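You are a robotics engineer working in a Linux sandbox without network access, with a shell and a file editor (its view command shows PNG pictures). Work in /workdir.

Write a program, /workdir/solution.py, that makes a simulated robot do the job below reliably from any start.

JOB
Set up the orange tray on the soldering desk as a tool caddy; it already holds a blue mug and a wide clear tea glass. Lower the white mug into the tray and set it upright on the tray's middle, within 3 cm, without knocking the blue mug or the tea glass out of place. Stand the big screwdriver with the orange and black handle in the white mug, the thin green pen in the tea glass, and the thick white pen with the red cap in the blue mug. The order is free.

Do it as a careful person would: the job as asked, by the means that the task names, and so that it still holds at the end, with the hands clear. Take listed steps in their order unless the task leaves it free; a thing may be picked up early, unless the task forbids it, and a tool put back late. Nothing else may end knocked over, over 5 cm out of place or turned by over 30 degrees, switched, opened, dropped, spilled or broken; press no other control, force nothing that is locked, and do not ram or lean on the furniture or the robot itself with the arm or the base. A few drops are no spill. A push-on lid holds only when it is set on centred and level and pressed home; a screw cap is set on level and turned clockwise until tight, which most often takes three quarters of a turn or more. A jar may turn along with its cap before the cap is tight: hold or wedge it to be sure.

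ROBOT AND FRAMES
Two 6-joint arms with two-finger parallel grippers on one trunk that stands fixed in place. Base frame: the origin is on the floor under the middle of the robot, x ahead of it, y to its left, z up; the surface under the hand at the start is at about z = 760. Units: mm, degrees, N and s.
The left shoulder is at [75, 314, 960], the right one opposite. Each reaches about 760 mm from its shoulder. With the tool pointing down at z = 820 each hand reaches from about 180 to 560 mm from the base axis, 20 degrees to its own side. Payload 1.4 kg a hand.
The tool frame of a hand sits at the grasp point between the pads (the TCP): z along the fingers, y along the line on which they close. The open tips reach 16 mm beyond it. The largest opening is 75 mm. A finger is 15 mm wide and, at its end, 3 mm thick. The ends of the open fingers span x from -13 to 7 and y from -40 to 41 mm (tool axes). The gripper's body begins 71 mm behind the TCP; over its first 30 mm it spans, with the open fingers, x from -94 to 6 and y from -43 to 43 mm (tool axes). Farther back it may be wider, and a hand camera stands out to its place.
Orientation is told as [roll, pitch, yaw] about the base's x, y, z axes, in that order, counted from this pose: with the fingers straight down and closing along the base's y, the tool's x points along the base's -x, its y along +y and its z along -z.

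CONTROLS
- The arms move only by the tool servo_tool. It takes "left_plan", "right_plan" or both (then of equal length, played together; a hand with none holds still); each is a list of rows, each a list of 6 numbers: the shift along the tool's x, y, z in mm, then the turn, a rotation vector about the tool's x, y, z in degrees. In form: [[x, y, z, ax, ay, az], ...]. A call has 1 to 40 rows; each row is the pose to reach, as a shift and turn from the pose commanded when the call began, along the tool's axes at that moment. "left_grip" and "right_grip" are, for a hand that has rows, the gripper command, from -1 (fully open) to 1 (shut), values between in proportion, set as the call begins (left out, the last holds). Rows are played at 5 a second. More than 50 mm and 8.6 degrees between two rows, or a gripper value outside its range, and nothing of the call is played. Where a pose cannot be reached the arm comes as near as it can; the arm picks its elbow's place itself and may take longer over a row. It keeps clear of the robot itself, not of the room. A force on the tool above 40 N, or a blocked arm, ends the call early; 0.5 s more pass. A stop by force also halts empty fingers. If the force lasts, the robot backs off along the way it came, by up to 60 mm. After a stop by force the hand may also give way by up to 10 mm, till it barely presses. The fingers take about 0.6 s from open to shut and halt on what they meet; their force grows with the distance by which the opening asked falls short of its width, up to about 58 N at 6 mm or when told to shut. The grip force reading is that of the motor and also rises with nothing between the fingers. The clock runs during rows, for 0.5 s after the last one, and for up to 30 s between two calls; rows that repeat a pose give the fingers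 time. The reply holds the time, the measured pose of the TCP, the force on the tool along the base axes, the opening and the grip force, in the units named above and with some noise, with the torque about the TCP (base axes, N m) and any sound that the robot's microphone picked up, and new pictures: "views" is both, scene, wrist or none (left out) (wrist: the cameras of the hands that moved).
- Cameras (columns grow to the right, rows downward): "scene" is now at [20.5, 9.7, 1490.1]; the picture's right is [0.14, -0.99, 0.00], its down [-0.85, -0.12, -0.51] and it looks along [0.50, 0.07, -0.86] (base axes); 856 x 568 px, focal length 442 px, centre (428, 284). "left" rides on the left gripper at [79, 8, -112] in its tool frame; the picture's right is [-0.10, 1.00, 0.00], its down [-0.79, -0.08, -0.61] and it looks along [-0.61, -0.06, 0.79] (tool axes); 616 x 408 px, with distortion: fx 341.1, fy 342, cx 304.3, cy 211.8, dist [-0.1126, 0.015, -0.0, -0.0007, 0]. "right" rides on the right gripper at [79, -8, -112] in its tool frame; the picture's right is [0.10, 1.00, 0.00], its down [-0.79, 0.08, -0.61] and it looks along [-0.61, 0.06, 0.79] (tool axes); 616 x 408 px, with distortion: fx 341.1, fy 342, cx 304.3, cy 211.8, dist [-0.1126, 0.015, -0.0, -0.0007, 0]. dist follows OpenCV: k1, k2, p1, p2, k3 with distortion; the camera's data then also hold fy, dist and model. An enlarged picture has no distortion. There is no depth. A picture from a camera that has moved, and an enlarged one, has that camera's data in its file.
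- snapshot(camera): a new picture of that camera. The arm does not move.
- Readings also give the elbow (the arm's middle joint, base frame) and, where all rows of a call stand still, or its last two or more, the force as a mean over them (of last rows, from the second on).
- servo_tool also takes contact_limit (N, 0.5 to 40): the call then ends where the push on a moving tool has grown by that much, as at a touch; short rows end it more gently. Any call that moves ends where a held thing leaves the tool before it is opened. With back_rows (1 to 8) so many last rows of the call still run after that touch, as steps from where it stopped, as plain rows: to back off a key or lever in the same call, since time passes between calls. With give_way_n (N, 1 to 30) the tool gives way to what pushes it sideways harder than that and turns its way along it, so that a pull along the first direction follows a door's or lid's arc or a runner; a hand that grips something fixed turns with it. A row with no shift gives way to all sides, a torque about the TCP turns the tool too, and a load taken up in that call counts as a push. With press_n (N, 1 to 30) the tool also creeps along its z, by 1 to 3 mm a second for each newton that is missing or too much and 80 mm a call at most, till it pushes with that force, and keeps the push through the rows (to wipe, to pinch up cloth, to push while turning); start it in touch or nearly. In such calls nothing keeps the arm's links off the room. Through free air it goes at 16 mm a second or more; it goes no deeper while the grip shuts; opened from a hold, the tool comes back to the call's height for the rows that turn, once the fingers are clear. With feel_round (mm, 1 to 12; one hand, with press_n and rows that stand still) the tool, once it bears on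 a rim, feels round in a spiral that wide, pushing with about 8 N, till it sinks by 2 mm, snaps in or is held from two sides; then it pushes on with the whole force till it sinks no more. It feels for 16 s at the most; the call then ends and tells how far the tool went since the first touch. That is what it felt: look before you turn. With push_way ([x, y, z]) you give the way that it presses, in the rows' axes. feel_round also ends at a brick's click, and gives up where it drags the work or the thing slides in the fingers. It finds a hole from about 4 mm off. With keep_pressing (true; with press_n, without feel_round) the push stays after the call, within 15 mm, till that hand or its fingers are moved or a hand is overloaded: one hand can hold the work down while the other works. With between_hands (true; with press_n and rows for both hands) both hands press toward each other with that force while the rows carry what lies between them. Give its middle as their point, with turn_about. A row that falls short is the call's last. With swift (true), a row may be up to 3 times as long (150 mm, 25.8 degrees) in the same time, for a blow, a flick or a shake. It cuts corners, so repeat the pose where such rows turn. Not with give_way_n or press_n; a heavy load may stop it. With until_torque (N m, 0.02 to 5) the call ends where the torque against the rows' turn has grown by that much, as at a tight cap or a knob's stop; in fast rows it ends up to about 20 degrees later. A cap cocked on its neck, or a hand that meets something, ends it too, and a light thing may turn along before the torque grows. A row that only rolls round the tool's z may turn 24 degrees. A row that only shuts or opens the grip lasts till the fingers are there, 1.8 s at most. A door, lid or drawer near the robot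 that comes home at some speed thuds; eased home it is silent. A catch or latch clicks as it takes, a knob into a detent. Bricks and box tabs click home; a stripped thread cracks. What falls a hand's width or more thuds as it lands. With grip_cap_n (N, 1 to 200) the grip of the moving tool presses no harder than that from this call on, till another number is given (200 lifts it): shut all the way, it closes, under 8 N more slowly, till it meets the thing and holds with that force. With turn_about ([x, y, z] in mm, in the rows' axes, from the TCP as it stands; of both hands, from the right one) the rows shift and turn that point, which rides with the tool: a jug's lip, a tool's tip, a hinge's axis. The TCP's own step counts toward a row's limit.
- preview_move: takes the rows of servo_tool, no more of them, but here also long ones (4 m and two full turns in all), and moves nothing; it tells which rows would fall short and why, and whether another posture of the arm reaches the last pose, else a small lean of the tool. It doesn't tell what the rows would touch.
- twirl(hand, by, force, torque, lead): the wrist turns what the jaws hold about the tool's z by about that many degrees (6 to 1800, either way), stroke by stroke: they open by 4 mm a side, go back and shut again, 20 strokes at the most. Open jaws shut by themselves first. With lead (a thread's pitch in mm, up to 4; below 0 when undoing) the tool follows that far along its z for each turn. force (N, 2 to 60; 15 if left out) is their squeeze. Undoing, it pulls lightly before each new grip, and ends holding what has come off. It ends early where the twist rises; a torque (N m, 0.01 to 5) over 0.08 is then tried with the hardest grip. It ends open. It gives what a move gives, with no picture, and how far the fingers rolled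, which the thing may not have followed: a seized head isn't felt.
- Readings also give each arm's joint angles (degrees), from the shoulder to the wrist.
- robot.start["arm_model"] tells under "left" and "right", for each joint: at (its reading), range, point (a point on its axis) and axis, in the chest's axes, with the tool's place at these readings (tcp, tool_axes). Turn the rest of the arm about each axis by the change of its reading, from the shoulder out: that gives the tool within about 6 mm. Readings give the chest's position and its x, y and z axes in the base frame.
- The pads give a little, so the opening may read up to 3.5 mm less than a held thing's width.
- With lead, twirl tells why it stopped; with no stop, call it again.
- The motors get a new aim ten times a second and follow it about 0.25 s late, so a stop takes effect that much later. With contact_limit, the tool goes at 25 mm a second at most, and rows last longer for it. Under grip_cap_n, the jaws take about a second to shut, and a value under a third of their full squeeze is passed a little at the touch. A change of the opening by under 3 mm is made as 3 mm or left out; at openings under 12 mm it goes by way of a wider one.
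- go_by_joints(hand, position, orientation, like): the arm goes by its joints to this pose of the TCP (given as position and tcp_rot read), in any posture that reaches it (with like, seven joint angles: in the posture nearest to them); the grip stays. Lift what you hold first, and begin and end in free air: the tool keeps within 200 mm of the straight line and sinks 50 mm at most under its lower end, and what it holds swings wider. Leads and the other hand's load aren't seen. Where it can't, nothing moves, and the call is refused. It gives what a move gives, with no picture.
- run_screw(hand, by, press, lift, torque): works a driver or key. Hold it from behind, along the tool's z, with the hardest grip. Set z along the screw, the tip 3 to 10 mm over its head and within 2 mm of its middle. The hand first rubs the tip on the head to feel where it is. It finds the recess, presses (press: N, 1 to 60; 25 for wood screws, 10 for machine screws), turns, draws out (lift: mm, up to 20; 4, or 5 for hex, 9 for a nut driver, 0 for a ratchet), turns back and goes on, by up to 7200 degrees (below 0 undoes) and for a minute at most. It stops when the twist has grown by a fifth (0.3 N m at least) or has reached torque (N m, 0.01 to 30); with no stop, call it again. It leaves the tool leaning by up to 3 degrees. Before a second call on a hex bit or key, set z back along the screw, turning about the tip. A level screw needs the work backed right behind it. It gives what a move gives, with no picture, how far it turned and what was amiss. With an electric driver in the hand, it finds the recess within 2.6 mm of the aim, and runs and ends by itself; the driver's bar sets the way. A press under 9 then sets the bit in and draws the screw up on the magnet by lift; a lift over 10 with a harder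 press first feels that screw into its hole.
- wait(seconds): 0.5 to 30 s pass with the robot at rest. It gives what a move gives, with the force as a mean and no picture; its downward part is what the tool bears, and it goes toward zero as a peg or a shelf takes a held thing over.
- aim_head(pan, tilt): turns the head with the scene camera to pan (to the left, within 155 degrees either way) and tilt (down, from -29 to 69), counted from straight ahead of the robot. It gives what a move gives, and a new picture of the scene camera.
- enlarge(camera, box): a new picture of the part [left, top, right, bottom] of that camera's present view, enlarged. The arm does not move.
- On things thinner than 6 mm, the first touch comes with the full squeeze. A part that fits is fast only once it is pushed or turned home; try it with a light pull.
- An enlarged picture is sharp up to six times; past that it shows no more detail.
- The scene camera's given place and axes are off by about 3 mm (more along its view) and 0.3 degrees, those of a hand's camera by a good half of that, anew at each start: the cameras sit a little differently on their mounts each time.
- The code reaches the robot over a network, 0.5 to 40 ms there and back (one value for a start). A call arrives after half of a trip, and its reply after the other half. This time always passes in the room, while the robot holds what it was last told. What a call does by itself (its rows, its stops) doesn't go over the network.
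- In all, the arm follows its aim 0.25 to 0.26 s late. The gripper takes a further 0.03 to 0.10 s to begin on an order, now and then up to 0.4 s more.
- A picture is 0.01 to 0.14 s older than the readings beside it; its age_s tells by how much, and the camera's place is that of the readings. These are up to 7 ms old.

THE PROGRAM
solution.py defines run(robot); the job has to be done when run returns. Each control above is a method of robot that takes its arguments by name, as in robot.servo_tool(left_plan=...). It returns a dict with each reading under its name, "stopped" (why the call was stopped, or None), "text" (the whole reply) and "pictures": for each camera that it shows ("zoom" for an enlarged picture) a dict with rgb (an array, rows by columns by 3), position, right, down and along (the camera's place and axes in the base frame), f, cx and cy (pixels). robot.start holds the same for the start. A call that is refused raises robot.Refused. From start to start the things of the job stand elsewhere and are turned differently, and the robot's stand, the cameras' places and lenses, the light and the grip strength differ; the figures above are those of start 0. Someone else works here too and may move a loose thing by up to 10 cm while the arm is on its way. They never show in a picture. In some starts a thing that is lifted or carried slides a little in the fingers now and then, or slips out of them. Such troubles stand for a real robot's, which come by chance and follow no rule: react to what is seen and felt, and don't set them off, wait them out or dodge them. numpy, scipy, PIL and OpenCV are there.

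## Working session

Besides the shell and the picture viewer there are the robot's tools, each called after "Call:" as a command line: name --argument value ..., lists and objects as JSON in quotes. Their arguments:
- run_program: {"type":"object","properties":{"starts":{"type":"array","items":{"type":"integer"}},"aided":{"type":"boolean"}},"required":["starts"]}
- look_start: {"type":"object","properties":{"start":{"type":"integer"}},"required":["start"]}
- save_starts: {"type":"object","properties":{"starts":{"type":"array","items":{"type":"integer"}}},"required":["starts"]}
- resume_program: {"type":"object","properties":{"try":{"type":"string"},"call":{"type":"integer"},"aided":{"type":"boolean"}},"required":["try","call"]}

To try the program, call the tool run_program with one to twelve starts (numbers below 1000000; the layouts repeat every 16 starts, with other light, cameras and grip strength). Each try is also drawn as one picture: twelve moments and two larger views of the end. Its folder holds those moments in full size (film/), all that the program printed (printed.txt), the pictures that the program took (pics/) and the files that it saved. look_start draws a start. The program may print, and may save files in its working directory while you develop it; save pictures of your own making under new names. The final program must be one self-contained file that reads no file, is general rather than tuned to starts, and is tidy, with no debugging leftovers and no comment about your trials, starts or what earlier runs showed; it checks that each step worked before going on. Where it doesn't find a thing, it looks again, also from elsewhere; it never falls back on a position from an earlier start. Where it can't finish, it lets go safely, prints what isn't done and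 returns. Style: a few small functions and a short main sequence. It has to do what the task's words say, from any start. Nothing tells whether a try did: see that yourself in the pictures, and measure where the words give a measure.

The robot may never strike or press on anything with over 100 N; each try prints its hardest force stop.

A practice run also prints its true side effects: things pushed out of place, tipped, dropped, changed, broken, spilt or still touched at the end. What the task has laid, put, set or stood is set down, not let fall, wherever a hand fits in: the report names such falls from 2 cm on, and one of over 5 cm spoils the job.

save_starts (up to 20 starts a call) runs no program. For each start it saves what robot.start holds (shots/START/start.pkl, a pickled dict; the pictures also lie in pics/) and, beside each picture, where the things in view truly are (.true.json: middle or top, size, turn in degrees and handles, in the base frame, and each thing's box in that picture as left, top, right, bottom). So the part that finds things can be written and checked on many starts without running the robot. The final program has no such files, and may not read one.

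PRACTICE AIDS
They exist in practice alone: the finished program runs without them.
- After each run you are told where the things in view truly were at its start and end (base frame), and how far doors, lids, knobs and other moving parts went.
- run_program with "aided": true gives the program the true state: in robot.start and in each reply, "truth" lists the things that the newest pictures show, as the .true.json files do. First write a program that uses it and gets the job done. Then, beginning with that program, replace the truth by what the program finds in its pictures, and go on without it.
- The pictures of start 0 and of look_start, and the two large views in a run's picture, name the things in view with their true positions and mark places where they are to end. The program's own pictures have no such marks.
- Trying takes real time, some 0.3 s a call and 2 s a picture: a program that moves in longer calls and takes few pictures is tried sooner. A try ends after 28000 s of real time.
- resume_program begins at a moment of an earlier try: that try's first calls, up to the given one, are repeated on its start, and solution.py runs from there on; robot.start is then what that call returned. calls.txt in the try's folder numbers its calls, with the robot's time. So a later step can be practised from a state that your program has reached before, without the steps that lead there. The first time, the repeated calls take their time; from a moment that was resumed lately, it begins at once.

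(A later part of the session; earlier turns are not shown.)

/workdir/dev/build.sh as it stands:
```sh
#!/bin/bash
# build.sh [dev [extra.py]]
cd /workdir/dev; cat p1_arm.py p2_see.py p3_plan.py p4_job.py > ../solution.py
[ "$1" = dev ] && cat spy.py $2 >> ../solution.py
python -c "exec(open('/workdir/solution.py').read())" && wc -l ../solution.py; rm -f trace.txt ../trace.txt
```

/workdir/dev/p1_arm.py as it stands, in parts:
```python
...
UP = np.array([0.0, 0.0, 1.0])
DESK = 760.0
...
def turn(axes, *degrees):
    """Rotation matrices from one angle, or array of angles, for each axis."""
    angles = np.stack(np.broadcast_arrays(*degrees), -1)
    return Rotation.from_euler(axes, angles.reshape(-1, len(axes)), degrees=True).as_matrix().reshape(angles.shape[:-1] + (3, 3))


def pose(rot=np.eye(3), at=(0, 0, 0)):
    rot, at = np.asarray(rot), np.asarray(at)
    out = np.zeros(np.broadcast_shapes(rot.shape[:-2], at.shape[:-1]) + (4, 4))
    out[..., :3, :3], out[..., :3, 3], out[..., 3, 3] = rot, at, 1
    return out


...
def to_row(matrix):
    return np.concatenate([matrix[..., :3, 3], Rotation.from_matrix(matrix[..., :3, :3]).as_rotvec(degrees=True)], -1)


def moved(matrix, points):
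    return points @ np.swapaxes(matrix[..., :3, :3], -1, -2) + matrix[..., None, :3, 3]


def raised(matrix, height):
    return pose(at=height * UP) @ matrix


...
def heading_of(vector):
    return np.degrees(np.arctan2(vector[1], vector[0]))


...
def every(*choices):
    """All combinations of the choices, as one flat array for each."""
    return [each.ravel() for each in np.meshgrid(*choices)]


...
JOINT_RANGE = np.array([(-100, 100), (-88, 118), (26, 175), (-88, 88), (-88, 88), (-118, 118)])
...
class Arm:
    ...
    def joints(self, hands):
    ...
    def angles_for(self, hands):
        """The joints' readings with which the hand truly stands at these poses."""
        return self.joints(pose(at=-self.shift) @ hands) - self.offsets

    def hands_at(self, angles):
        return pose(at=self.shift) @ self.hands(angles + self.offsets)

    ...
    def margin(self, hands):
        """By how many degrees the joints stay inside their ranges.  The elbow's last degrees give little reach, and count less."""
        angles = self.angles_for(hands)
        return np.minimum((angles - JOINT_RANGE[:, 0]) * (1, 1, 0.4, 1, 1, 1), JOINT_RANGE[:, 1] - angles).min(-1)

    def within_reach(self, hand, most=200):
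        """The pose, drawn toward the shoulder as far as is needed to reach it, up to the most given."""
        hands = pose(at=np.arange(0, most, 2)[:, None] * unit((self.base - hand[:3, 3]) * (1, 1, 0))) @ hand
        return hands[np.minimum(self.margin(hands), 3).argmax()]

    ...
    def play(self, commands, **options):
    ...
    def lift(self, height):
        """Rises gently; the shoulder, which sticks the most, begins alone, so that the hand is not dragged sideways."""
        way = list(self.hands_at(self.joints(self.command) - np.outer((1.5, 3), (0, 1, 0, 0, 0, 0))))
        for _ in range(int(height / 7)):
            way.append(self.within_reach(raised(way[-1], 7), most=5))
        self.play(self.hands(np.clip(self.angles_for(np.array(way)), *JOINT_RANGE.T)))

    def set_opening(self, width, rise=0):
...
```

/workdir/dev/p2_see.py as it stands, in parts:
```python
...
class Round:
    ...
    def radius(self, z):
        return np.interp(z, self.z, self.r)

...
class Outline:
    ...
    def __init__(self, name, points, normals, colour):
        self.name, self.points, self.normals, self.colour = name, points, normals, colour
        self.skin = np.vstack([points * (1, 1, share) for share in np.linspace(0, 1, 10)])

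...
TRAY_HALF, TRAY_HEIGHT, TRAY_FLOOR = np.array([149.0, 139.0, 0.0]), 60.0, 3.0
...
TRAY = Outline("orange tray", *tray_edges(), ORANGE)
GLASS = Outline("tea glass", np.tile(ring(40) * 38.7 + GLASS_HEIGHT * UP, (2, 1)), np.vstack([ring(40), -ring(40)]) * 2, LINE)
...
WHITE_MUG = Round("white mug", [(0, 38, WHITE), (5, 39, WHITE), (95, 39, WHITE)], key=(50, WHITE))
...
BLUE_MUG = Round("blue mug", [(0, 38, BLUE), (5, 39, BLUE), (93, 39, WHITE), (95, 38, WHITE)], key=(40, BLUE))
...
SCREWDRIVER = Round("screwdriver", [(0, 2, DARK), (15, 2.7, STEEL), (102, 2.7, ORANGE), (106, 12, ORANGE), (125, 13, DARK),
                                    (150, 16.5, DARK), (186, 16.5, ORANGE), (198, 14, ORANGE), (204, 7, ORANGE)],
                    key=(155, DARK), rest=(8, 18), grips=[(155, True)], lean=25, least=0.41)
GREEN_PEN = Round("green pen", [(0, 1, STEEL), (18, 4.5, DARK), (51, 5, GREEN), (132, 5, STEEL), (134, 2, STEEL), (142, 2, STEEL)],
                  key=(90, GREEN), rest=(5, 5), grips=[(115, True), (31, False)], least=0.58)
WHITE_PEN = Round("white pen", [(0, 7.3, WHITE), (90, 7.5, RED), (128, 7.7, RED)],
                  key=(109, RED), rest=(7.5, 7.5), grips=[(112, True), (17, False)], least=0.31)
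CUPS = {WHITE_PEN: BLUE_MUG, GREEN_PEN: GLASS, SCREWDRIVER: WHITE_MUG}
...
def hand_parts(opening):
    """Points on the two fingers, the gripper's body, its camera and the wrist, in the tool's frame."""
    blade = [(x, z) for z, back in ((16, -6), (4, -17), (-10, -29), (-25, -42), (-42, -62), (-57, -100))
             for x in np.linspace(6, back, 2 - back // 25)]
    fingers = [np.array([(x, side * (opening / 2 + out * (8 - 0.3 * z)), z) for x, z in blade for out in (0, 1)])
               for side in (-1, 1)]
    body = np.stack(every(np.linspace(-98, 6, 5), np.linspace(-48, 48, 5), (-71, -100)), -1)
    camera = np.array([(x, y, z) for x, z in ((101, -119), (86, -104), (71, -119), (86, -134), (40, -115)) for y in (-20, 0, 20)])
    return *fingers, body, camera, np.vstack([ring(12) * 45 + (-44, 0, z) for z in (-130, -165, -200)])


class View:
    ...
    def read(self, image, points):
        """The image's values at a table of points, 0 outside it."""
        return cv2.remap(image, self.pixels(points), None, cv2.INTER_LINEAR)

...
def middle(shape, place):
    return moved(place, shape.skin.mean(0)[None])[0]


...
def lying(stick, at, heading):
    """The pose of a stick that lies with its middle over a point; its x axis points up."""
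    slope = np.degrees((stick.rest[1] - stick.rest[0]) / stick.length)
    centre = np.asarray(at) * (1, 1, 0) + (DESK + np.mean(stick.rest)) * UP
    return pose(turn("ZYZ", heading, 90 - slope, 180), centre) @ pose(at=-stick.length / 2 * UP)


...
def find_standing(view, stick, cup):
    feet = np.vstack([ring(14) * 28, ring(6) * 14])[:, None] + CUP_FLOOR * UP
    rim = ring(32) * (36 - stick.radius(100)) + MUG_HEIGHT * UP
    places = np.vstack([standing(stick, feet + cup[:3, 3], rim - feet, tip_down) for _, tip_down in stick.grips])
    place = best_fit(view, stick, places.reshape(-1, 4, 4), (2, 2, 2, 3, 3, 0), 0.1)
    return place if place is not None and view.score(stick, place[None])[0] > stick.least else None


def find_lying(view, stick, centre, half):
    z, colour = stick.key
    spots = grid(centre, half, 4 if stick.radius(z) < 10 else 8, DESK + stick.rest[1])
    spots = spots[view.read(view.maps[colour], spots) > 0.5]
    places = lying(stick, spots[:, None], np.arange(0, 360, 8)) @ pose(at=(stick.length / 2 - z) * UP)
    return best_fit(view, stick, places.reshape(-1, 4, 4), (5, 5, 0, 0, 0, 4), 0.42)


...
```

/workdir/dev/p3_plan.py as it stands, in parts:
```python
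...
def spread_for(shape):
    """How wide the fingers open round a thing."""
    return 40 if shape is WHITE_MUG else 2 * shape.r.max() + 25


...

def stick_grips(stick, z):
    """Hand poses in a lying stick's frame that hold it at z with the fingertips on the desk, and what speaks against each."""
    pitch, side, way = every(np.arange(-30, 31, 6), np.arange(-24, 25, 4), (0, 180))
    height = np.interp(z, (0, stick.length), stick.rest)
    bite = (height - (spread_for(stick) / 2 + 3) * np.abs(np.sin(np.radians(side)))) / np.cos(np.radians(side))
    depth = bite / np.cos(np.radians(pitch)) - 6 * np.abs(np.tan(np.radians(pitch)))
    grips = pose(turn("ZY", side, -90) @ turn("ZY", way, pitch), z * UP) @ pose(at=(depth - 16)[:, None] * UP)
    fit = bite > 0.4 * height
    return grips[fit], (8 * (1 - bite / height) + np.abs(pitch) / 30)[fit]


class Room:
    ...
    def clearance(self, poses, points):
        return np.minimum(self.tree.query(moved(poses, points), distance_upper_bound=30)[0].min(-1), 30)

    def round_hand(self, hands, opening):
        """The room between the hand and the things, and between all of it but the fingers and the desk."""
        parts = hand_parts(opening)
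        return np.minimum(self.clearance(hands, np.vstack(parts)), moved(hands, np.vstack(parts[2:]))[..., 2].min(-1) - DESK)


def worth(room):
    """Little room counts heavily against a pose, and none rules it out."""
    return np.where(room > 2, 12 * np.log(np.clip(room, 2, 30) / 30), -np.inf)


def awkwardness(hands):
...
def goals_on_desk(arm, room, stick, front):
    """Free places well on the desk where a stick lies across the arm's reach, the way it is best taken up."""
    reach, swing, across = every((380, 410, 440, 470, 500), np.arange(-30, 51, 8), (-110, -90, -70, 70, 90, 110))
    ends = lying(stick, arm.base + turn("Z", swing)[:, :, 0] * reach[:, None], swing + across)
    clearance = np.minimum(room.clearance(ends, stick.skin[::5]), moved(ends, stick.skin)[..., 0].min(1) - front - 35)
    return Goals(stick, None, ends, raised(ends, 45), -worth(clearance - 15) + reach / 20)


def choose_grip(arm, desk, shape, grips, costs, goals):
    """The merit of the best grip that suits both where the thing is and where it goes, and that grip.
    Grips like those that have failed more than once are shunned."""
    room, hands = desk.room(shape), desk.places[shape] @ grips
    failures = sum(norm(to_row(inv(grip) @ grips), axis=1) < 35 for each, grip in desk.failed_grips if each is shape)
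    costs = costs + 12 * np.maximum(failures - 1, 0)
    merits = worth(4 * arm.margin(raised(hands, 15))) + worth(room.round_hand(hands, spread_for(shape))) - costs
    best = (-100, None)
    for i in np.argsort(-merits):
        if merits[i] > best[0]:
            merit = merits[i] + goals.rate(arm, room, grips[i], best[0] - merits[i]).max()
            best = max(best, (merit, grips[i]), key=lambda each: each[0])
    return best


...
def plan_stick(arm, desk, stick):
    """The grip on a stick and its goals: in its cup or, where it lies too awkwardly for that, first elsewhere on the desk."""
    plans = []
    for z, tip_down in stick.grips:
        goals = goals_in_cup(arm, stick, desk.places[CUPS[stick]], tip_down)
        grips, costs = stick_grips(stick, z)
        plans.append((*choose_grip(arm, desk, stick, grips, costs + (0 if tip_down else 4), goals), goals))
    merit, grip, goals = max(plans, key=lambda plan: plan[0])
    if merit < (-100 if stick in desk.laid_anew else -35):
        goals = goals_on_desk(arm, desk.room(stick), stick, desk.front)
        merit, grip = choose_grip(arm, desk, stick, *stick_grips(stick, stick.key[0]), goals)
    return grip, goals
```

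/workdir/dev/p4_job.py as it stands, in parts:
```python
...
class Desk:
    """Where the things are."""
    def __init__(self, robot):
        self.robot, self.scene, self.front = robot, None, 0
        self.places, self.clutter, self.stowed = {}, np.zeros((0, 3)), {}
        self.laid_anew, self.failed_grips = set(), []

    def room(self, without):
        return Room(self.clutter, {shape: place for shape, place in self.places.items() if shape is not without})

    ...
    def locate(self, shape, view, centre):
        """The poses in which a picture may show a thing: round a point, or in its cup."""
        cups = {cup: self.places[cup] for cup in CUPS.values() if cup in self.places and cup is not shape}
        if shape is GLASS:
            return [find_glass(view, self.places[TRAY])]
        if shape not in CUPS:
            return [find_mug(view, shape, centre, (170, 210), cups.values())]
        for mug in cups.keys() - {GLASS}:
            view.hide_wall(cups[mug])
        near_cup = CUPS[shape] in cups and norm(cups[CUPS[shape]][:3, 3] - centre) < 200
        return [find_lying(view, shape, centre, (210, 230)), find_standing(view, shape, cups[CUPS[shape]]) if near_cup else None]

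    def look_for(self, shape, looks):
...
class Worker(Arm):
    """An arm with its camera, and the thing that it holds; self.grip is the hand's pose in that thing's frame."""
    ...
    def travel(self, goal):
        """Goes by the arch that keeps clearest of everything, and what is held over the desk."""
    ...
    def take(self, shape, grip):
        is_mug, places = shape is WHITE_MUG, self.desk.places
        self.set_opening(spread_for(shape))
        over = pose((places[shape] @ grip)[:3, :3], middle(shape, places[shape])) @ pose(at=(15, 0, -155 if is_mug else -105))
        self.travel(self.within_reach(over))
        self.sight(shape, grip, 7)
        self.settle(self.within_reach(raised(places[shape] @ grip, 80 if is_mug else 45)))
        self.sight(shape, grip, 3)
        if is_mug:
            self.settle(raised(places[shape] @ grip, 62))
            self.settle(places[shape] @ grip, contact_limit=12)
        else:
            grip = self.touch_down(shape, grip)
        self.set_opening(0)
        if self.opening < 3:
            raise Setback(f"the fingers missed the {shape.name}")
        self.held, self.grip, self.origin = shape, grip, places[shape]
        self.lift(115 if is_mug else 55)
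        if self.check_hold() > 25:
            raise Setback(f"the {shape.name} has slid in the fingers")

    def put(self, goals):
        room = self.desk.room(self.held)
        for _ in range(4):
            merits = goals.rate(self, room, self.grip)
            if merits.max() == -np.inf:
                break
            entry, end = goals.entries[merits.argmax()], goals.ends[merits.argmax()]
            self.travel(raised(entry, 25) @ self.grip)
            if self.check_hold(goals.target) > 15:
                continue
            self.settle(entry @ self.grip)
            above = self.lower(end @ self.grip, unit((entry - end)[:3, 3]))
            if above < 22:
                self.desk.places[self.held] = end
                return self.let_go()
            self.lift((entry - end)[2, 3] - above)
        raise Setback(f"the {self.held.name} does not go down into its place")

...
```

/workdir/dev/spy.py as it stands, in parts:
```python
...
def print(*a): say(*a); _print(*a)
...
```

```bash
cd /workdir/dev; cat > t29.py <<'E'
import pickle,sys,numpy as np
np.set_printoptions(precision=1,suppress=True,linewidth=200)
L,C=pickle.load(open(f'../runs/{sys.argv[1]}/log.pkl','rb'))
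for i in range(int(sys.argv[2])-1,int(sys.argv[3])):
    k,a,r=L[i]
    p=a.get('right_plan')
    print(i+1,k,len(p) if p else '',p[-1] if p else '',{x:y for x,y in a.items() if 'plan' not in x},r.get('right_position'),r.get('right_joint angles'),r.get('right_wrist_force'),[ (x,r[x]) for x in r if 'reach' in x or 'short' in x])
E
python t29.py 025_start13 156 163; python t29.py 025_start13 314 318; python - <<'E'
import pickle
s=pickle.load(open('/workdir/shots/0/start.pkl','rb'))
print([j['range'] for j in s['arm_model']['right']['joints']] if 'joints' in s['arm_model']['right'] else s['arm_model']['right'])
E
grep -n "search\|Not in\|LANDED white" ../runs/025_start9/trace.txt | cut -c1-200
```

```text
156 servo_tool 3 [0.0, 0.0, 0.0, -0.0, 0.0, -0.0] {'right_grip': np.float64(0.06666666666666665)} [181.0, -563.3, 966.2] [-62.9, 11.7, 0.0, 94.6, 72.0, 91.5, -10.7] [1.9, -0.6, -0.9] []
157 servo_tool 30 [204.077, 501.483, 70.155, 4.105, 1.65, -40.602] {} [449.3, -99.8, 875.1] [24.8, 57.9, 0.0, 43.2, 84.3, 92.7, 36.5] [8.1, 3.2, 0.5] []
158 servo_tool 1 [0.0, -0.0, -0.0, -0.0, 0.0, -0.0] {'views': 'wrist'} [449.0, -99.9, 874.6] [24.8, 57.9, 0.0, 43.3, 84.3, 92.7, 36.5] [1.0, 0.2, 1.4] []
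159 servo_tool 5 [-18.134, 4.729, 51.116, -0.16, 1.015, 0.44] {} [452.7, -101.4, 869.4] [23.9, 59.9, 0.0, 40.9, 85.2, 91.1, 35.6] [-9.0, -5.0, 13.6] []
160 servo_tool 5 [-15.074, 4.209, 45.797, 0.855, -0.409, 0.269] {} [453.1, -100.6, 867.0] [23.2, 63.6, 0.0, 35.2, 88.9, 89.0, 34.7] [-7.2, -3.6, 26.2] []
161 servo_tool 13 [20.577, -14.466, -91.888, -5.349, -7.775, -0.164] {} [451.5, -102.1, 870.3] [24.0, 48.7, 0.0, 60.1, 70.2, 91.4, 35.5] [5.6, 2.4, 3.0] []
162 servo_tool 12 [0.473, -3.216, -92.029, -1.741, -2.441, 0.07] {} [451.3, -103.6, 953.9] [24.4, 44.6, 0.0, 47.9, 82.7, 93.1, 35.8] [3.5, 1.1, 0.0] []
163 servo_tool 28 [172.952, -504.169, -22.039, 4.886, 3.62, 40.521] {} [178.8, -563.2, 956.5] [-63.6, 10.6, 0.0, 97.9, 68.7, 90.7, -11.1] [1.2, 1.6, -0.6] []
314 servo_tool 12 [-2.714, 10.563, 2.865, 0.015, -0.012, -0.003] {'press_n': 2, 'push_way': [-0.13236353399731215, -0.2606951770535282, 0.9563043027869174]} [666.9, -207.7, 793.5] [3.5, 77.1, 0.0, 27.3, 57.8, 85.5, 103.0] [8.0, 1.5, 0.1] []
315 servo_tool 9 [-1.198, 0.061, -0.153, 0.004, -0.003, -0.001] {'press_n': 2, 'push_way': [-0.13214627569271795, -0.26045554581408203, 0.9563996395206518]} [666.4, -208.0, 783.6] [3.3, 77.2, 0.0, 29.5, 55.4, 84.9, 102.7] [5.6, 0.4, 3.9] []
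316 servo_tool 9 [-0.83, 0.476, 0.015, 0.003, -0.002, -0.001] {'press_n': 2, 'push_way': [-0.1320944367275958, -0.26039700920128966, 0.9564227398931094]} [666.4, -208.1, 783.1] [3.2, 77.3, 0.0, 29.4, 55.5, 84.8, 102.6] [-4.8, 0.2, 4.5] []
317 servo_tool 1 [-0.0, -0.0, 0.0, 0.0, 0.0, 0.0] {'views': 'wrist'} [666.4, -208.2, 783.1] [3.2, 77.3, 0.0, 29.4, 55.5, 84.8, 102.6] [-4.3, -0.4, 4.8] []
318 servo_tool 7 [-0.0, -0.0, 0.0, 0.0, 0.0, 0.0] {'right_grip': 1.0} [669.3, -208.6, 781.7] [3.2, 77.7, 0.0, 29.2, 54.7, 84.8, 102.6] [2.3, 0.4, 4.9] []
{'at': [-0.24, 26.69, 0.0, 93.39, 59.71, 90.31, -0.23], 'range': [[-148.0, 173.0], [-88.0, 118.0], [0.0, 0.0], [2.0, 175.0], [-88.0, 88.0], [2.0, 178.0], [-118.0, 118.0]], 'point': [[60.0, -300.0, -40.9], [80.0, -300.1, 0.0], [80.0, -300.1, 0.0], [198.6, -300.6, 235.9], [440.7, -301.6, 165.0], [480.4, -301.8, 91.1], [441.1, -301.8, 55.7]], 'axis': [[0.0, 0.0, 1.0], [0.0042, 1.0, 0.0], [0.0, 0.0, 0.0], [0.0042, 1.0, 0.0], [0.0042, 1.0, 0.0], [-1.0, 0.0042, -0.0037], [0.0036, -0.0054, -1.0]], 'slides': [False, False, False, False, False, False, False], 'tcp': [397.5, -302.5, -75.5], 'tool_axes': [[-1.0, 0.0001, -0.0036], [0.0001, 1.0, -0.0054], [0.0036, -0.0054, -1.0]]}
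24:[61 t131] LANDED white pen [451.0, -490.0, 7.0] tray [497.  46.] seen None
25:[64 t144] search white pen None
26:[68 t158] search white pen None
27:[72 t170] search white pen None
28:[76 t180] search white pen None
29:[80 t188] search white pen None
30:[84 t195] search white pen None
33:[92 t213] search white pen None
34:[96 t226] search white pen None
35:[100 t238] search white pen None
36:[104 t248] search white pen None
37:[108 t256] search white pen None
38:[112 t263] search white pen None
108:[266 t599] search white pen None
109:[270 t613] search white pen None
110:[274 t625] search white pen None
111:[278 t634] search white pen None
112:[282 t642] search white pen None
113:[286 t650] search white pen None
116:[294 t670] search white pen None
117:[298 t684] search white pen None
118:[302 t695] search white pen None
119:[306 t705] search white pen None
120:[310 t713] search white pen None
121:[314 t721] search white pen None
124:[322 t740] search white pen None
125:[326 t754] search white pen None
126:[330 t766] search white pen None
127:[334 t775] search white pen None
128:[338 t784] search white pen None
129:[342 t792] search white pen None
132:[350 t810] search white pen None
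133:[354 t824] search white pen None
134:[358 t836] search white pen None
135:[362 t846] search white pen None
136:[366 t854] search white pen None
137:[370 t862] search white pen None
140:[378 t882] search white pen None
141:[382 t896] search white pen None
142:[386 t908] search white pen None
143:[390 t917] search white pen None
144:[394 t925] search white pen None
145:[398 t933] search white pen None
148:[406 t951] search white pen None
149:[410 t965] search white pen [469.7 119.4 889.7]
151:[415 t972] Not in place: nothing
```

```bash
cd /workdir/dev; cat t27.py; cat t25.py | head -40
```

```text
import pickle, glob, numpy as np, sys, time, re
exec(open('t25.py').read().split("if __name__")[0]); exec(open('p3_plan.py').read()); exec(open('p4_job.py').read())
class R: pass
r=R(); r.start=pickle.load(open('../shots/0/start.pkl','rb'))
try: LAY=pickle.load(open('layouts.pkl','rb'))
except Exception:
    LAY={}
    for f in sorted(glob.glob('../runs/01[7-9]_start*/log.pkl')+glob.glob('../runs/02*_start*/log.pkl')):
        n=int(re.search(r'start(\d+)',f)[1])%16; c=cases(f,'survey')[0]; LAY[n]={k:c[k] for k in ('places','clutter','front')}
    pickle.dump(LAY,open('layouts.pkl','wb'))
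def desk_of(n):
    d=Desk(r); L=LAY[n]; d.places={ALL[k]:p.copy() for k,p in L['places'].items()}; d.clutter=L['clutter']; d.front=L['front']; return d
if __name__=='__main__':
    rng=np.random.default_rng(int(sys.argv[1])); count={}
    for it in range(int(sys.argv[2])):
        n=rng.integers(16); d=desk_of(n); shape=[WHITE_MUG,SCREWDRIVER,GREEN_PEN,WHITE_PEN][it%4]
        if shape in CUPS: d.places[WHITE_MUG]=pose(turn('Z',-40),d.places[TRAY][:3,3]+(-8,0,3))
        room=d.room(shape); p0=d.places[shape]
        while True:
            a=rng.uniform(0,360); sh=turn('Z',a)[:,0]*rng.uniform(30,100); piv=pose(at=middle(shape,p0))
            p=pose(at=sh)@piv@pose(turn('Z',rng.uniform(-40,40)))@inv(piv)@p0
            pts=moved(p,shape.skin)
            if room.clearance(p[None],shape.skin)[0]>8 and pts[:,0].min()>d.front and (np.abs(middle(shape,p)-d.places[TRAY][:3,3])[:2]>150).any(): break
        d.places[shape]=p; arms=[Worker(r,s,d) for s in ('left','right')]
        arm=min(arms,key=lambda a:norm(a.base-middle(shape,p)))
        g,goals=plan_stick(arm,d,shape) if shape in CUPS else plan_mug(arm,d)
        k=(shape.name,'none' if g is None else 'relay' if goals.target is None else 'ok'); count[k]=count.get(k,0)+1
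        if g is None: print(n,shape.name,middle(shape,p).round(),round(heading_of(p[:3,2] if shape in CUPS else p[:3,0])),'tray',d.places[TRAY][:2,3].round(),'reach',round(norm((middle(shape,p)-arm.base)[:2])),'clr',round(room.clearance(p[None],shape.skin)[0]),flush=True)
    print(sorted(count.items()))
import pickle, glob, numpy as np, sys, time
src=''.join(open(f).read() for f in ('p1_arm.py','p2_see.py')); exec(src)
np.set_printoptions(precision=1, suppress=True, linewidth=200)
ALL={s.name:s for s in (TRAY,GLASS,BLUE_MUG,WHITE_MUG,*CUPS)}
def unpack(d):
    p=dict(d['picture']); p['rgb']=cv2.imdecode(p['rgb'],1); v=View(p); v.camera=d['camera']
    v.clear=np.unpackbits(d['clear'])[:v.clear.size].reshape(v.clear.shape).astype(np.float32); return v
def draw(v,items,tag):
    im=v.picture['rgb'].copy()
    for s,p in items:
        for u,w in v.pixels(s.outline(p[None],v.eye,0.01)[0][0]):
            if abs(u)<5000 and abs(w)<5000: cv2.circle(im,(int(u*16),int(w*16)),22,(0,255,255),-1,cv2.LINE_AA,4)
    cv2.putText(im,tag,(4,400),0,.6,(255,255,0),2); return cv2.resize(im,(616,408))[...,::-1]
def cases(f,kind): return [c for c in pickle.load(open(f,'rb'))[1] if c['kind']==kind]
def cam(v,c,hand): return hand@inv(c['read'])@pose(np.array([v.picture[k] for k in ('right','down','along')]).T,v.picture['position'])
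if __name__=='__main__':
    ims=[]
    for run in sys.argv[1:]:
        for c in cases(f'../runs/{run}/log.pkl','calibrate'):
            v=unpack(c['views'][0]); v.camera=cam(v,c,c['hand'])
            ims.append(draw(v,[(ALL[k],p) for k,p in c['places'].items()],run+c['side']))
    cv2.imwrite('../pics/a.png',np.vstack([np.hstack(ims[i:i+2]) for i in range(0,len(ims),2)]))
```

```bash
cd /workdir/dev; python - <<'E'
import re
def sub(f,a,b):
    s=open(f).read(); assert s.count(a)==1,(f,a,s.count(a)); open(f,'w').write(s.replace(a,b))
# lift: never jump back into the range
sub('p1_arm.py','''        way = list(self.hands_at(self.joints(self.command) - np.outer((1.5, 3), (0, 1, 0, 0, 0, 0))))
        for _ in range(int(height / 7)):
            way.append(self.within_reach(raised(way[-1], 7), most=5))
        self.play(self.hands(np.clip(self.angles_for(np.array(way)), *JOINT_RANGE.T)))
''','''        start = self.joints(self.command)
        way = list(self.hands_at(start - np.outer((1.5, 3), (0, 1, 0, 0, 0, 0))))
        for _ in range(int(height / 7)):
            way.append(self.within_reach(raised(way[-1], 7), most=5))
        limits = np.minimum(JOINT_RANGE[:, 0], start), np.maximum(JOINT_RANGE[:, 1], start)
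        self.play(self.hands(np.clip(self.angles_for(np.array(way)), *limits)))
''')
sub('p2_see.py','for share in np.linspace(0, 1, 10)])','for share in np.linspace(0, 1, 20)])')
sub('p2_see.py','''    blade = [(x, z) for z, back in ((16, -6), (4, -17), (-10, -29), (-25, -42), (-42, -62), (-57, -100))
             for x in np.linspace(6, back, 2 - back // 25)]
''','''    blade = [(x, z) for z in np.linspace(16, -57, 13) for back in [np.interp(z, (-57, -42, -25, 16), (-100, -62, -42, -6))]
             for x in np.linspace(6, back, 2 - int(back // 25))]
''')
sub('p3_plan.py','''def stick_grips(stick, z):
    """Hand poses in a lying stick's frame that hold it at z with the fingertips on the desk, and what speaks against each."""
    pitch, side, way = every(np.arange(-30, 31, 6), np.arange(-24, 25, 4), (0, 180))
''','''def stick_grips(stick, *spots):
    """Hand poses in a lying stick's frame that hold it at spots on its axis, best the first, with the fingertips on the desk,
    and what speaks against each."""
    z, pitch, side, way = every(spots, np.arange(-42, 43, 6), np.arange(-24, 25, 4), (0, 180))
''')
sub('p3_plan.py','''way, pitch), z * UP) @ pose(at=(depth - 16)[:, None] * UP)
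    fit = bite > 0.4 * height
    return grips[fit], (8 * (1 - bite / height) + np.abs(pitch) / 30)[fit]
''','''way, pitch), z[:, None] * UP) @ pose(at=(depth - 16)[:, None] * UP)
    costs = 8 * (1 - bite / height) + np.interp(np.abs(pitch), (0, 30, 42), (0, 1, 45)) + np.abs(z - spots[0]) / 4
    fit = (bite > 0.4 * height) & (stick.radius(z) > 4)
    return grips[fit], costs[fit]
''')
sub('p3_plan.py','''    if merit < (-100 if stick in desk.laid_anew else -35):
        goals = goals_on_desk(arm, desk.room(stick), stick, desk.front)
        merit, grip = choose_grip(arm, desk, stick, *stick_grips(stick, stick.key[0]), goals)
    return grip, goals''','''    if grip is None or merit < -35 and stick not in desk.laid_anew:
        free = goals_on_desk(arm, desk.room(stick), stick, desk.front)
        _, handy = choose_grip(arm, desk, stick, *stick_grips(stick, stick.key[0], *np.arange(20, stick.length - 12, 15)), free)
        if handy is not None:
            return handy, free
    return grip, goals''')
sub('p3_plan.py','''[..., 2].min(-1) - DESK)

''','''[..., 2].min(-1) - DESK)

    def above_things(self, hand, opening):
        """The pose, raised as far as is needed to keep the hand off the things."""
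        hands = raised(hand, np.arange(0, 100, 10)[:, None])
        return hands[np.minimum(self.round_hand(hands, opening), 15).argmax()]

''')
sub('p4_job.py','self.laid_anew, self.failed_grips = set(), []','self.laid_anew, self.offered, self.failed_grips = set(), set(), []')
sub('p4_job.py','''        near_cup = CUPS[shape] in cups and norm(cups[CUPS[shape]][:3, 3] - centre) < 200
        return [find_lying(view, shape, centre, (210, 230)), find_standing(view, shape, cups[CUPS[shape]]) if near_cup else None]
''','''        may_stand = shape in self.offered and CUPS[shape] in cups and norm(cups[CUPS[shape]][:3, 3] - centre) < 200
        return [find_lying(view, shape, centre, (280, 230)), find_standing(view, shape, cups[CUPS[shape]]) if may_stand else None]
''')
sub('p4_job.py','round a point, or in its cup."""','round a point, or in its cup once it has been brought there."""')
sub('p4_job.py','        self.travel(self.within_reach(over))\n','        self.travel(self.within_reach(self.desk.room(shape).above_things(over, spread_for(shape))))\n')
sub('p4_job.py','''            self.travel(raised(entry, 25) @ self.grip)
''','''            self.travel(raised(entry, 25) @ self.grip)
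            if goals.target:
                self.desk.offered.add(self.held)
''')
E
cat > t30.py <<'E'
# plans for sticks near the tray / far away; exact clearance with dense models.  usage: t30.py DIR SEED N MODE
import sys,os,pickle,glob,re,time,numpy as np
D=sys.argv[1]
exec(''.join(open(f'{D}/p{k}.py').read() for k in ('1_arm','2_see','3_plan','4_job')))
np.set_printoptions(precision=1,suppress=True,linewidth=200)
ALL={s.name:s for s in (TRAY,GLASS,BLUE_MUG,WHITE_MUG,*CUPS)}
class R: pass
r=R(); r.start=pickle.load(open('../shots/0/start.pkl','rb')); LAY=pickle.load(open('layouts.pkl','rb'))
def desk_of(n):
    d=Desk(r); L=LAY[n]; d.places={ALL[k]:p.copy() for k,p in L['places'].items()}; d.clutter=L['clutter']; d.front=L['front']; return d
def dense_fingers(o):
    z=np.arange(16,-57.1,-1.5); back=np.interp(z,(-57,-42,-25,16),(-100,-62,-42,-6))
    return np.array([(x,s*(o/2+k*(8-.3*zz)),zz) for zz,b in zip(z,back) for x in np.arange(6,b,-2) for s in (-1,1) for k in (0,1)])
def exact(d,hand,o):
    P=moved(hand,np.vstack([dense_fingers(o),*hand_parts(o)[2:]])); q=moved(inv(d.places[TRAY]),P)
    out=np.maximum(np.abs(q[:,:2])-TRAY_HALF[:2],-1e9); h=np.where(out.max(1)>0,norm(np.maximum(out,0),axis=1),out.max(1)); v=q[:,2]-60
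    best=np.where((h<0)&(v<0),np.maximum(h,v),np.hypot(np.maximum(h,0),np.maximum(v,0))).min()
    for c in (GLASS,BLUE_MUG):
        q=P-d.places[c][:3,3]; h=norm(q[:,:2],axis=1)-39; v=q[:,2]-94
        best=min(best,np.where((h<0)&(v<0),np.maximum(h,v),np.hypot(np.maximum(h,0),np.maximum(v,0))).min())
    return best
rng=np.random.default_rng(int(sys.argv[2])); mode=sys.argv[4]; res=[]
for it in range(int(sys.argv[3])):
    n=it%16 if mode=='plain' else rng.integers(16); d=desk_of(n); shape=[SCREWDRIVER,GREEN_PEN,WHITE_PEN][it//16%3 if mode=='plain' else it%3]
    d.places[WHITE_MUG]=pose(turn('Z',-40),d.places[TRAY][:3,3]+(-8,0,3)); room=d.room(shape); T=d.places[TRAY][:3,3]
    arm=Worker(r,'right',d); arm.bias=arm.shift=np.array([20.,-5,0]); p=d.places[shape]
    while mode!='plain':
        at=T+(rng.uniform(-120,120),-139-rng.uniform(10,70),0) if mode=='near' else arm.base+turn('Z',rng.uniform(-20,25))[:,0]*rng.uniform(580,680)
        p=lying(shape,at,rng.uniform(0,360)); pts=moved(p,shape.skin)
        if room.clearance(p[None],shape.skin)[0]>3 and pts[:,0].min()>d.front and (np.abs(pts-T)[:,:2]>TRAY_HALF[:2]).any(1).all(): break
    d.places[shape]=p; t=time.time(); g,goals=plan_stick(arm,d,shape); t=time.time()-t
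    if mode=='plain': print(n,shape.name,None if g is None else to_row(g).round(),goals.target is None); res.append((g is None,0,t)); continue
    res.append((g is None,99 if g is None else exact(d,p@g,spread_for(shape)),t))
res=np.array(res); print(D,mode,'none',int(res[:,0].sum()),'collide',(res[:,1]<0).sum(),'tight<3',(res[:,1]<3).sum(),'of',len(res),'time',res[:,2].mean().round(1),np.sort(res[:,1])[:8])
E
export OPENBLAS_NUM_THREADS=1; (python t30.py old3 1 60 near; python t30.py old3 1 45 far) & (python t30.py . 1 60 near; python t30.py . 1 45 far); wait
```

```text
old3 near none 3 collide 19 tight<3 19 of 60 time 0.2 [-27.6 -21.5 -21.4 -21.1 -20.4 -14.9 -13.9 -12.8]
old3 far none 17 collide 1 tight<3 1 of 45 time 0.1 [-5.4  9.9 14.9 16.5 25.2 29.2 36.7 63.8]
. near none 2 collide 14 tight<3 14 of 60 time 0.5 [-27.6 -25.3 -22.9 -21.9 -21.  -18.9 -17.2 -15.8]
. far none 13 collide 0 tight<3 0 of 45 time 0.3 [ 9.6 11.7 22.2 25.2 29.2 30.7 36.7 55.4]
```

```bash
cd /workdir/dev; python - <<'E'
def sub(f,a,b):
    s=open(f).read(); assert s.count(a)==1,(f,a,s.count(a)); open(f,'w').write(s.replace(a,b))
sub('p3_plan.py','''    merits = worth(4 * arm.margin(raised(hands, 15))) + worth(room.round_hand(hands, spread_for(shape))) - costs
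''','''    clearance = np.min([room.round_hand(hands, spread_for(shape) - closed) for closed in (0, 25)], axis=0)
    merits = worth(4 * arm.margin(raised(hands, 15))) + worth(clearance) - costs
''')
E
export OPENBLAS_NUM_THREADS=1; (python t30.py . 1 60 near; python t30.py old3 1 48 plain > /tmp/a.txt ) & (python t30.py . 2 60 near; python t30.py . 1 48 plain > /tmp/b.txt); wait; diff /tmp/a.txt /tmp/b.txt
```

```text
. near none 4 collide 11 tight<3 11 of 60 time 0.7 [-27.6 -23.5 -23.3 -20.8 -11.8 -11.6  -9.3  -8.8]
. near none 3 collide 7 tight<3 10 of 60 time 0.7 [-19.4 -12.9  -9.6  -8.5  -8.4  -6.1  -1.7   1. ]
14c14
< 13 screwdriver [   4.   -0.  156. -144.    5.  104.] False
---
> 13 screwdriver [   6.   -1.  157. -142.   10.  103.] False
19,21c19,21
< 2 green pen [  13.   -1.   27. -104.    4.  143.] False
< 3 green pen [  12.   -0.  119. -146.   -0.  106.] False
< 4 green pen [ 12.   0.  27.   0. -72.   0.] False
---
> 2 green pen [  12.    0.   86. -106.   -0.  146.] True
> 3 green pen [  12.   -0.  122. -156.   -0.   90.] False
> 4 green pen [ 12.   0.  28.   0. -78.   0.] False
26c26
< 9 green pen [ 12.   0.  27.   0. -72.   0.] False
---
> 9 green pen [ 13.   1.  27.   3. -72.   3.] False
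28c28
< 11 green pen [ 12.   0.  27.   0. -72.   0.] False
---
> 11 green pen [ 13.   1.  27.   3. -72.   3.] False
49c49
< old3 plain none 0 collide 0 tight<3 48 of 48 time 0.4 [0. 0. 0. 0. 0. 0. 0. 0.]
---
> . plain none 0 collide 0 tight<3 48 of 48 time 0.7 [0. 0. 0. 0. 0. 0. 0. 0.]
```

```bash
cd /workdir/dev
python - <<'E'
s=open('t30.py').read()
s=s.replace("res=np.array(res);","""    if res[-1][1]<0 and len(sys.argv)>5:
        h=p@g; print(shape.name,'mid',(middle(shape,p)-T).round(),'hd',round(heading_of(p[:3,2])),'tcp',(h[:3,3]-T).round(),'zax',h[:3,2].round(2)*100,'room',[room.round_hand(h[None],spread_for(shape)-c)[0].round(1) for c in (0,25)],'exact',round(res[-1][1]),'relay',goals.target is None)
res=np.array(res);""")
open('t30.py','w').write(s)
E
export OPENBLAS_NUM_THREADS=1; python t30.py . 1 60 near v
```

```text
screwdriver mid [  40. -161.   14.] hd -1 tcp [  77. -162.   19.] zax [ 45.  -7. -89.] room [np.float64(2.4), np.float64(2.5)] exact -23 relay True
screwdriver mid [ 135. -163.   14.] hd -4 tcp [ 112. -162.   17.] zax [ 54.  -4. -84.] room [np.float64(2.8), np.float64(2.8)] exact -24 relay True
white pen mid [ 108. -158.    8.] hd -176 tcp [  59. -163.   20.] zax [ 30.  15. -94.] room [np.float64(2.1), np.float64(3.6)] exact -8 relay True
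white pen mid [  92. -168.    8.] hd 8 tcp [  89. -168.   17.] zax [ 40.   5. -91.] room [np.float64(2.1), np.float64(3.0)] exact -8 relay True
green pen mid [  95. -205.    5.] hd -35 tcp [  95. -206.   18.] zax [ 37. -18. -91.] room [np.float64(7.4), np.float64(7.4)] exact -12 relay True
screwdriver mid [  71. -170.   14.] hd 9 tcp [  91. -168.   23.] zax [ 41.  26. -87.] room [np.float64(2.2), np.float64(3.7)] exact -8 relay True
screwdriver mid [ 130. -168.   14.] hd 12 tcp [ 163. -163.   25.] zax [ 48.  35. -81.] room [np.float64(2.7), np.float64(2.8)] exact -9 relay True
green pen mid [ 118. -181.    5.] hd -28 tcp [ 127. -186.   17.] zax [ 44. -24. -87.] room [np.float64(3.9), np.float64(5.3)] exact -28 relay True
screwdriver mid [ -30. -165.   14.] hd -5 tcp [ -55. -163.   18.] zax [ 63.  -0. -78.] room [np.float64(2.3), np.float64(2.4)] exact -21 relay True
screwdriver mid [  43. -171.   14.] hd -6 tcp [  66. -174.   19.] zax [ 16.   5. -99.] room [np.float64(2.2), np.float64(3.3)] exact -9 relay True
green pen mid [  95. -190.    5.] hd -30 tcp [ 102. -196.   20.] zax [ 42.  -9. -90.] room [np.float64(7.8), np.float64(7.8)] exact -12 relay True
. near none 4 collide 11 tight<3 11 of 60 time 0.6 [-27.6 -23.5 -23.3 -20.8 -11.8 -11.6  -9.3  -8.8]
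```

```bash
cd /workdir/dev; sed -i 's/merits = worth(4 \* arm.margin(raised(hands, 15))) + worth(clearance) - costs/merits = worth(4 * arm.margin(raised(hands, 15))) + worth(clearance - 2) - costs/' p3_plan.py
export OPENBLAS_NUM_THREADS=1; (python t30.py . 1 60 near v | cut -c1-170) & (python t30.py . 1 48 plain > /tmp/b.txt); wait; diff /tmp/a.txt /tmp/b.txt; grep -c True /tmp/a.txt /tmp/b.txt
```

```text
green pen mid [  95. -190.    5.] hd -30 tcp [ 102. -196.   20.] zax [ 42.  -9. -90.] room [np.float64(7.8), np.float64(7.8)] exact -12 relay True
. near none 11 collide 1 tight<3 1 of 60 time 0.6 [-11.8   3.3   4.1   6.1   6.1   6.7   7.2   8.4]
12c12
< 11 screwdriver [   9.   -3.  154. -112.   16.  124.] False
---
> 11 screwdriver [   9.   -3.  153. -105.   15.  130.] False
14c14
< 13 screwdriver [   4.   -0.  156. -144.    5.  104.] False
---
> 13 screwdriver [   6.   -1.  157. -142.   10.  103.] False
19,21c19,21
< 2 green pen [  13.   -1.   27. -104.    4.  143.] False
< 3 green pen [  12.   -0.  119. -146.   -0.  106.] False
< 4 green pen [ 12.   0.  27.   0. -72.   0.] False
---
> 2 green pen [  12.    0.   86. -106.   -0.  146.] True
> 3 green pen [  15.    2.  120.  142.   10. -103.] False
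> 4 green pen [ 12.   0.  28.   0. -78.   0.] False
26c26
< 9 green pen [ 12.   0.  27.   0. -72.   0.] False
---
> 9 green pen [ 13.   1.  27.   3. -72.   3.] False
28c28
< 11 green pen [ 12.   0.  27.   0. -72.   0.] False
---
> 11 green pen [ 13.   1.  27.   3. -72.   3.] False
43c43
< 10 white pen [ 13.   2. 118. 147.  10. -95.] False
---
> 10 white pen [  13.    2.  116.  142.   10. -103.] False
49c49
< old3 plain none 0 collide 0 tight<3 48 of 48 time 0.4 [0. 0. 0. 0. 0. 0. 0. 0.]
---
> . plain none 0 collide 0 tight<3 48 of 48 time 0.6 [0. 0. 0. 0. 0. 0. 0. 0.]
/tmp/a.txt:1
/tmp/b.txt:2
```

```bash
cd /workdir/dev; python - <<'E'
def sub(f,a,b):
    s=open(f).read(); assert s.count(a)==1,(f,a,s.count(a)); open(f,'w').write(s.replace(a,b))
sub('p3_plan.py','worth(clearance - 2) - costs','worth(clearance, least=4) - costs')
sub('p3_plan.py','''def worth(room):
    """Little room counts heavily against a pose, and none rules it out."""
    return np.where(room > 2,''','''def worth(room, least=2):
    """Little room counts heavily against a pose, and less than the least rules it out."""
    return np.where(room > least,''')
E
./build.sh dev drops.py
```

```text
1101 ../solution.py
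```

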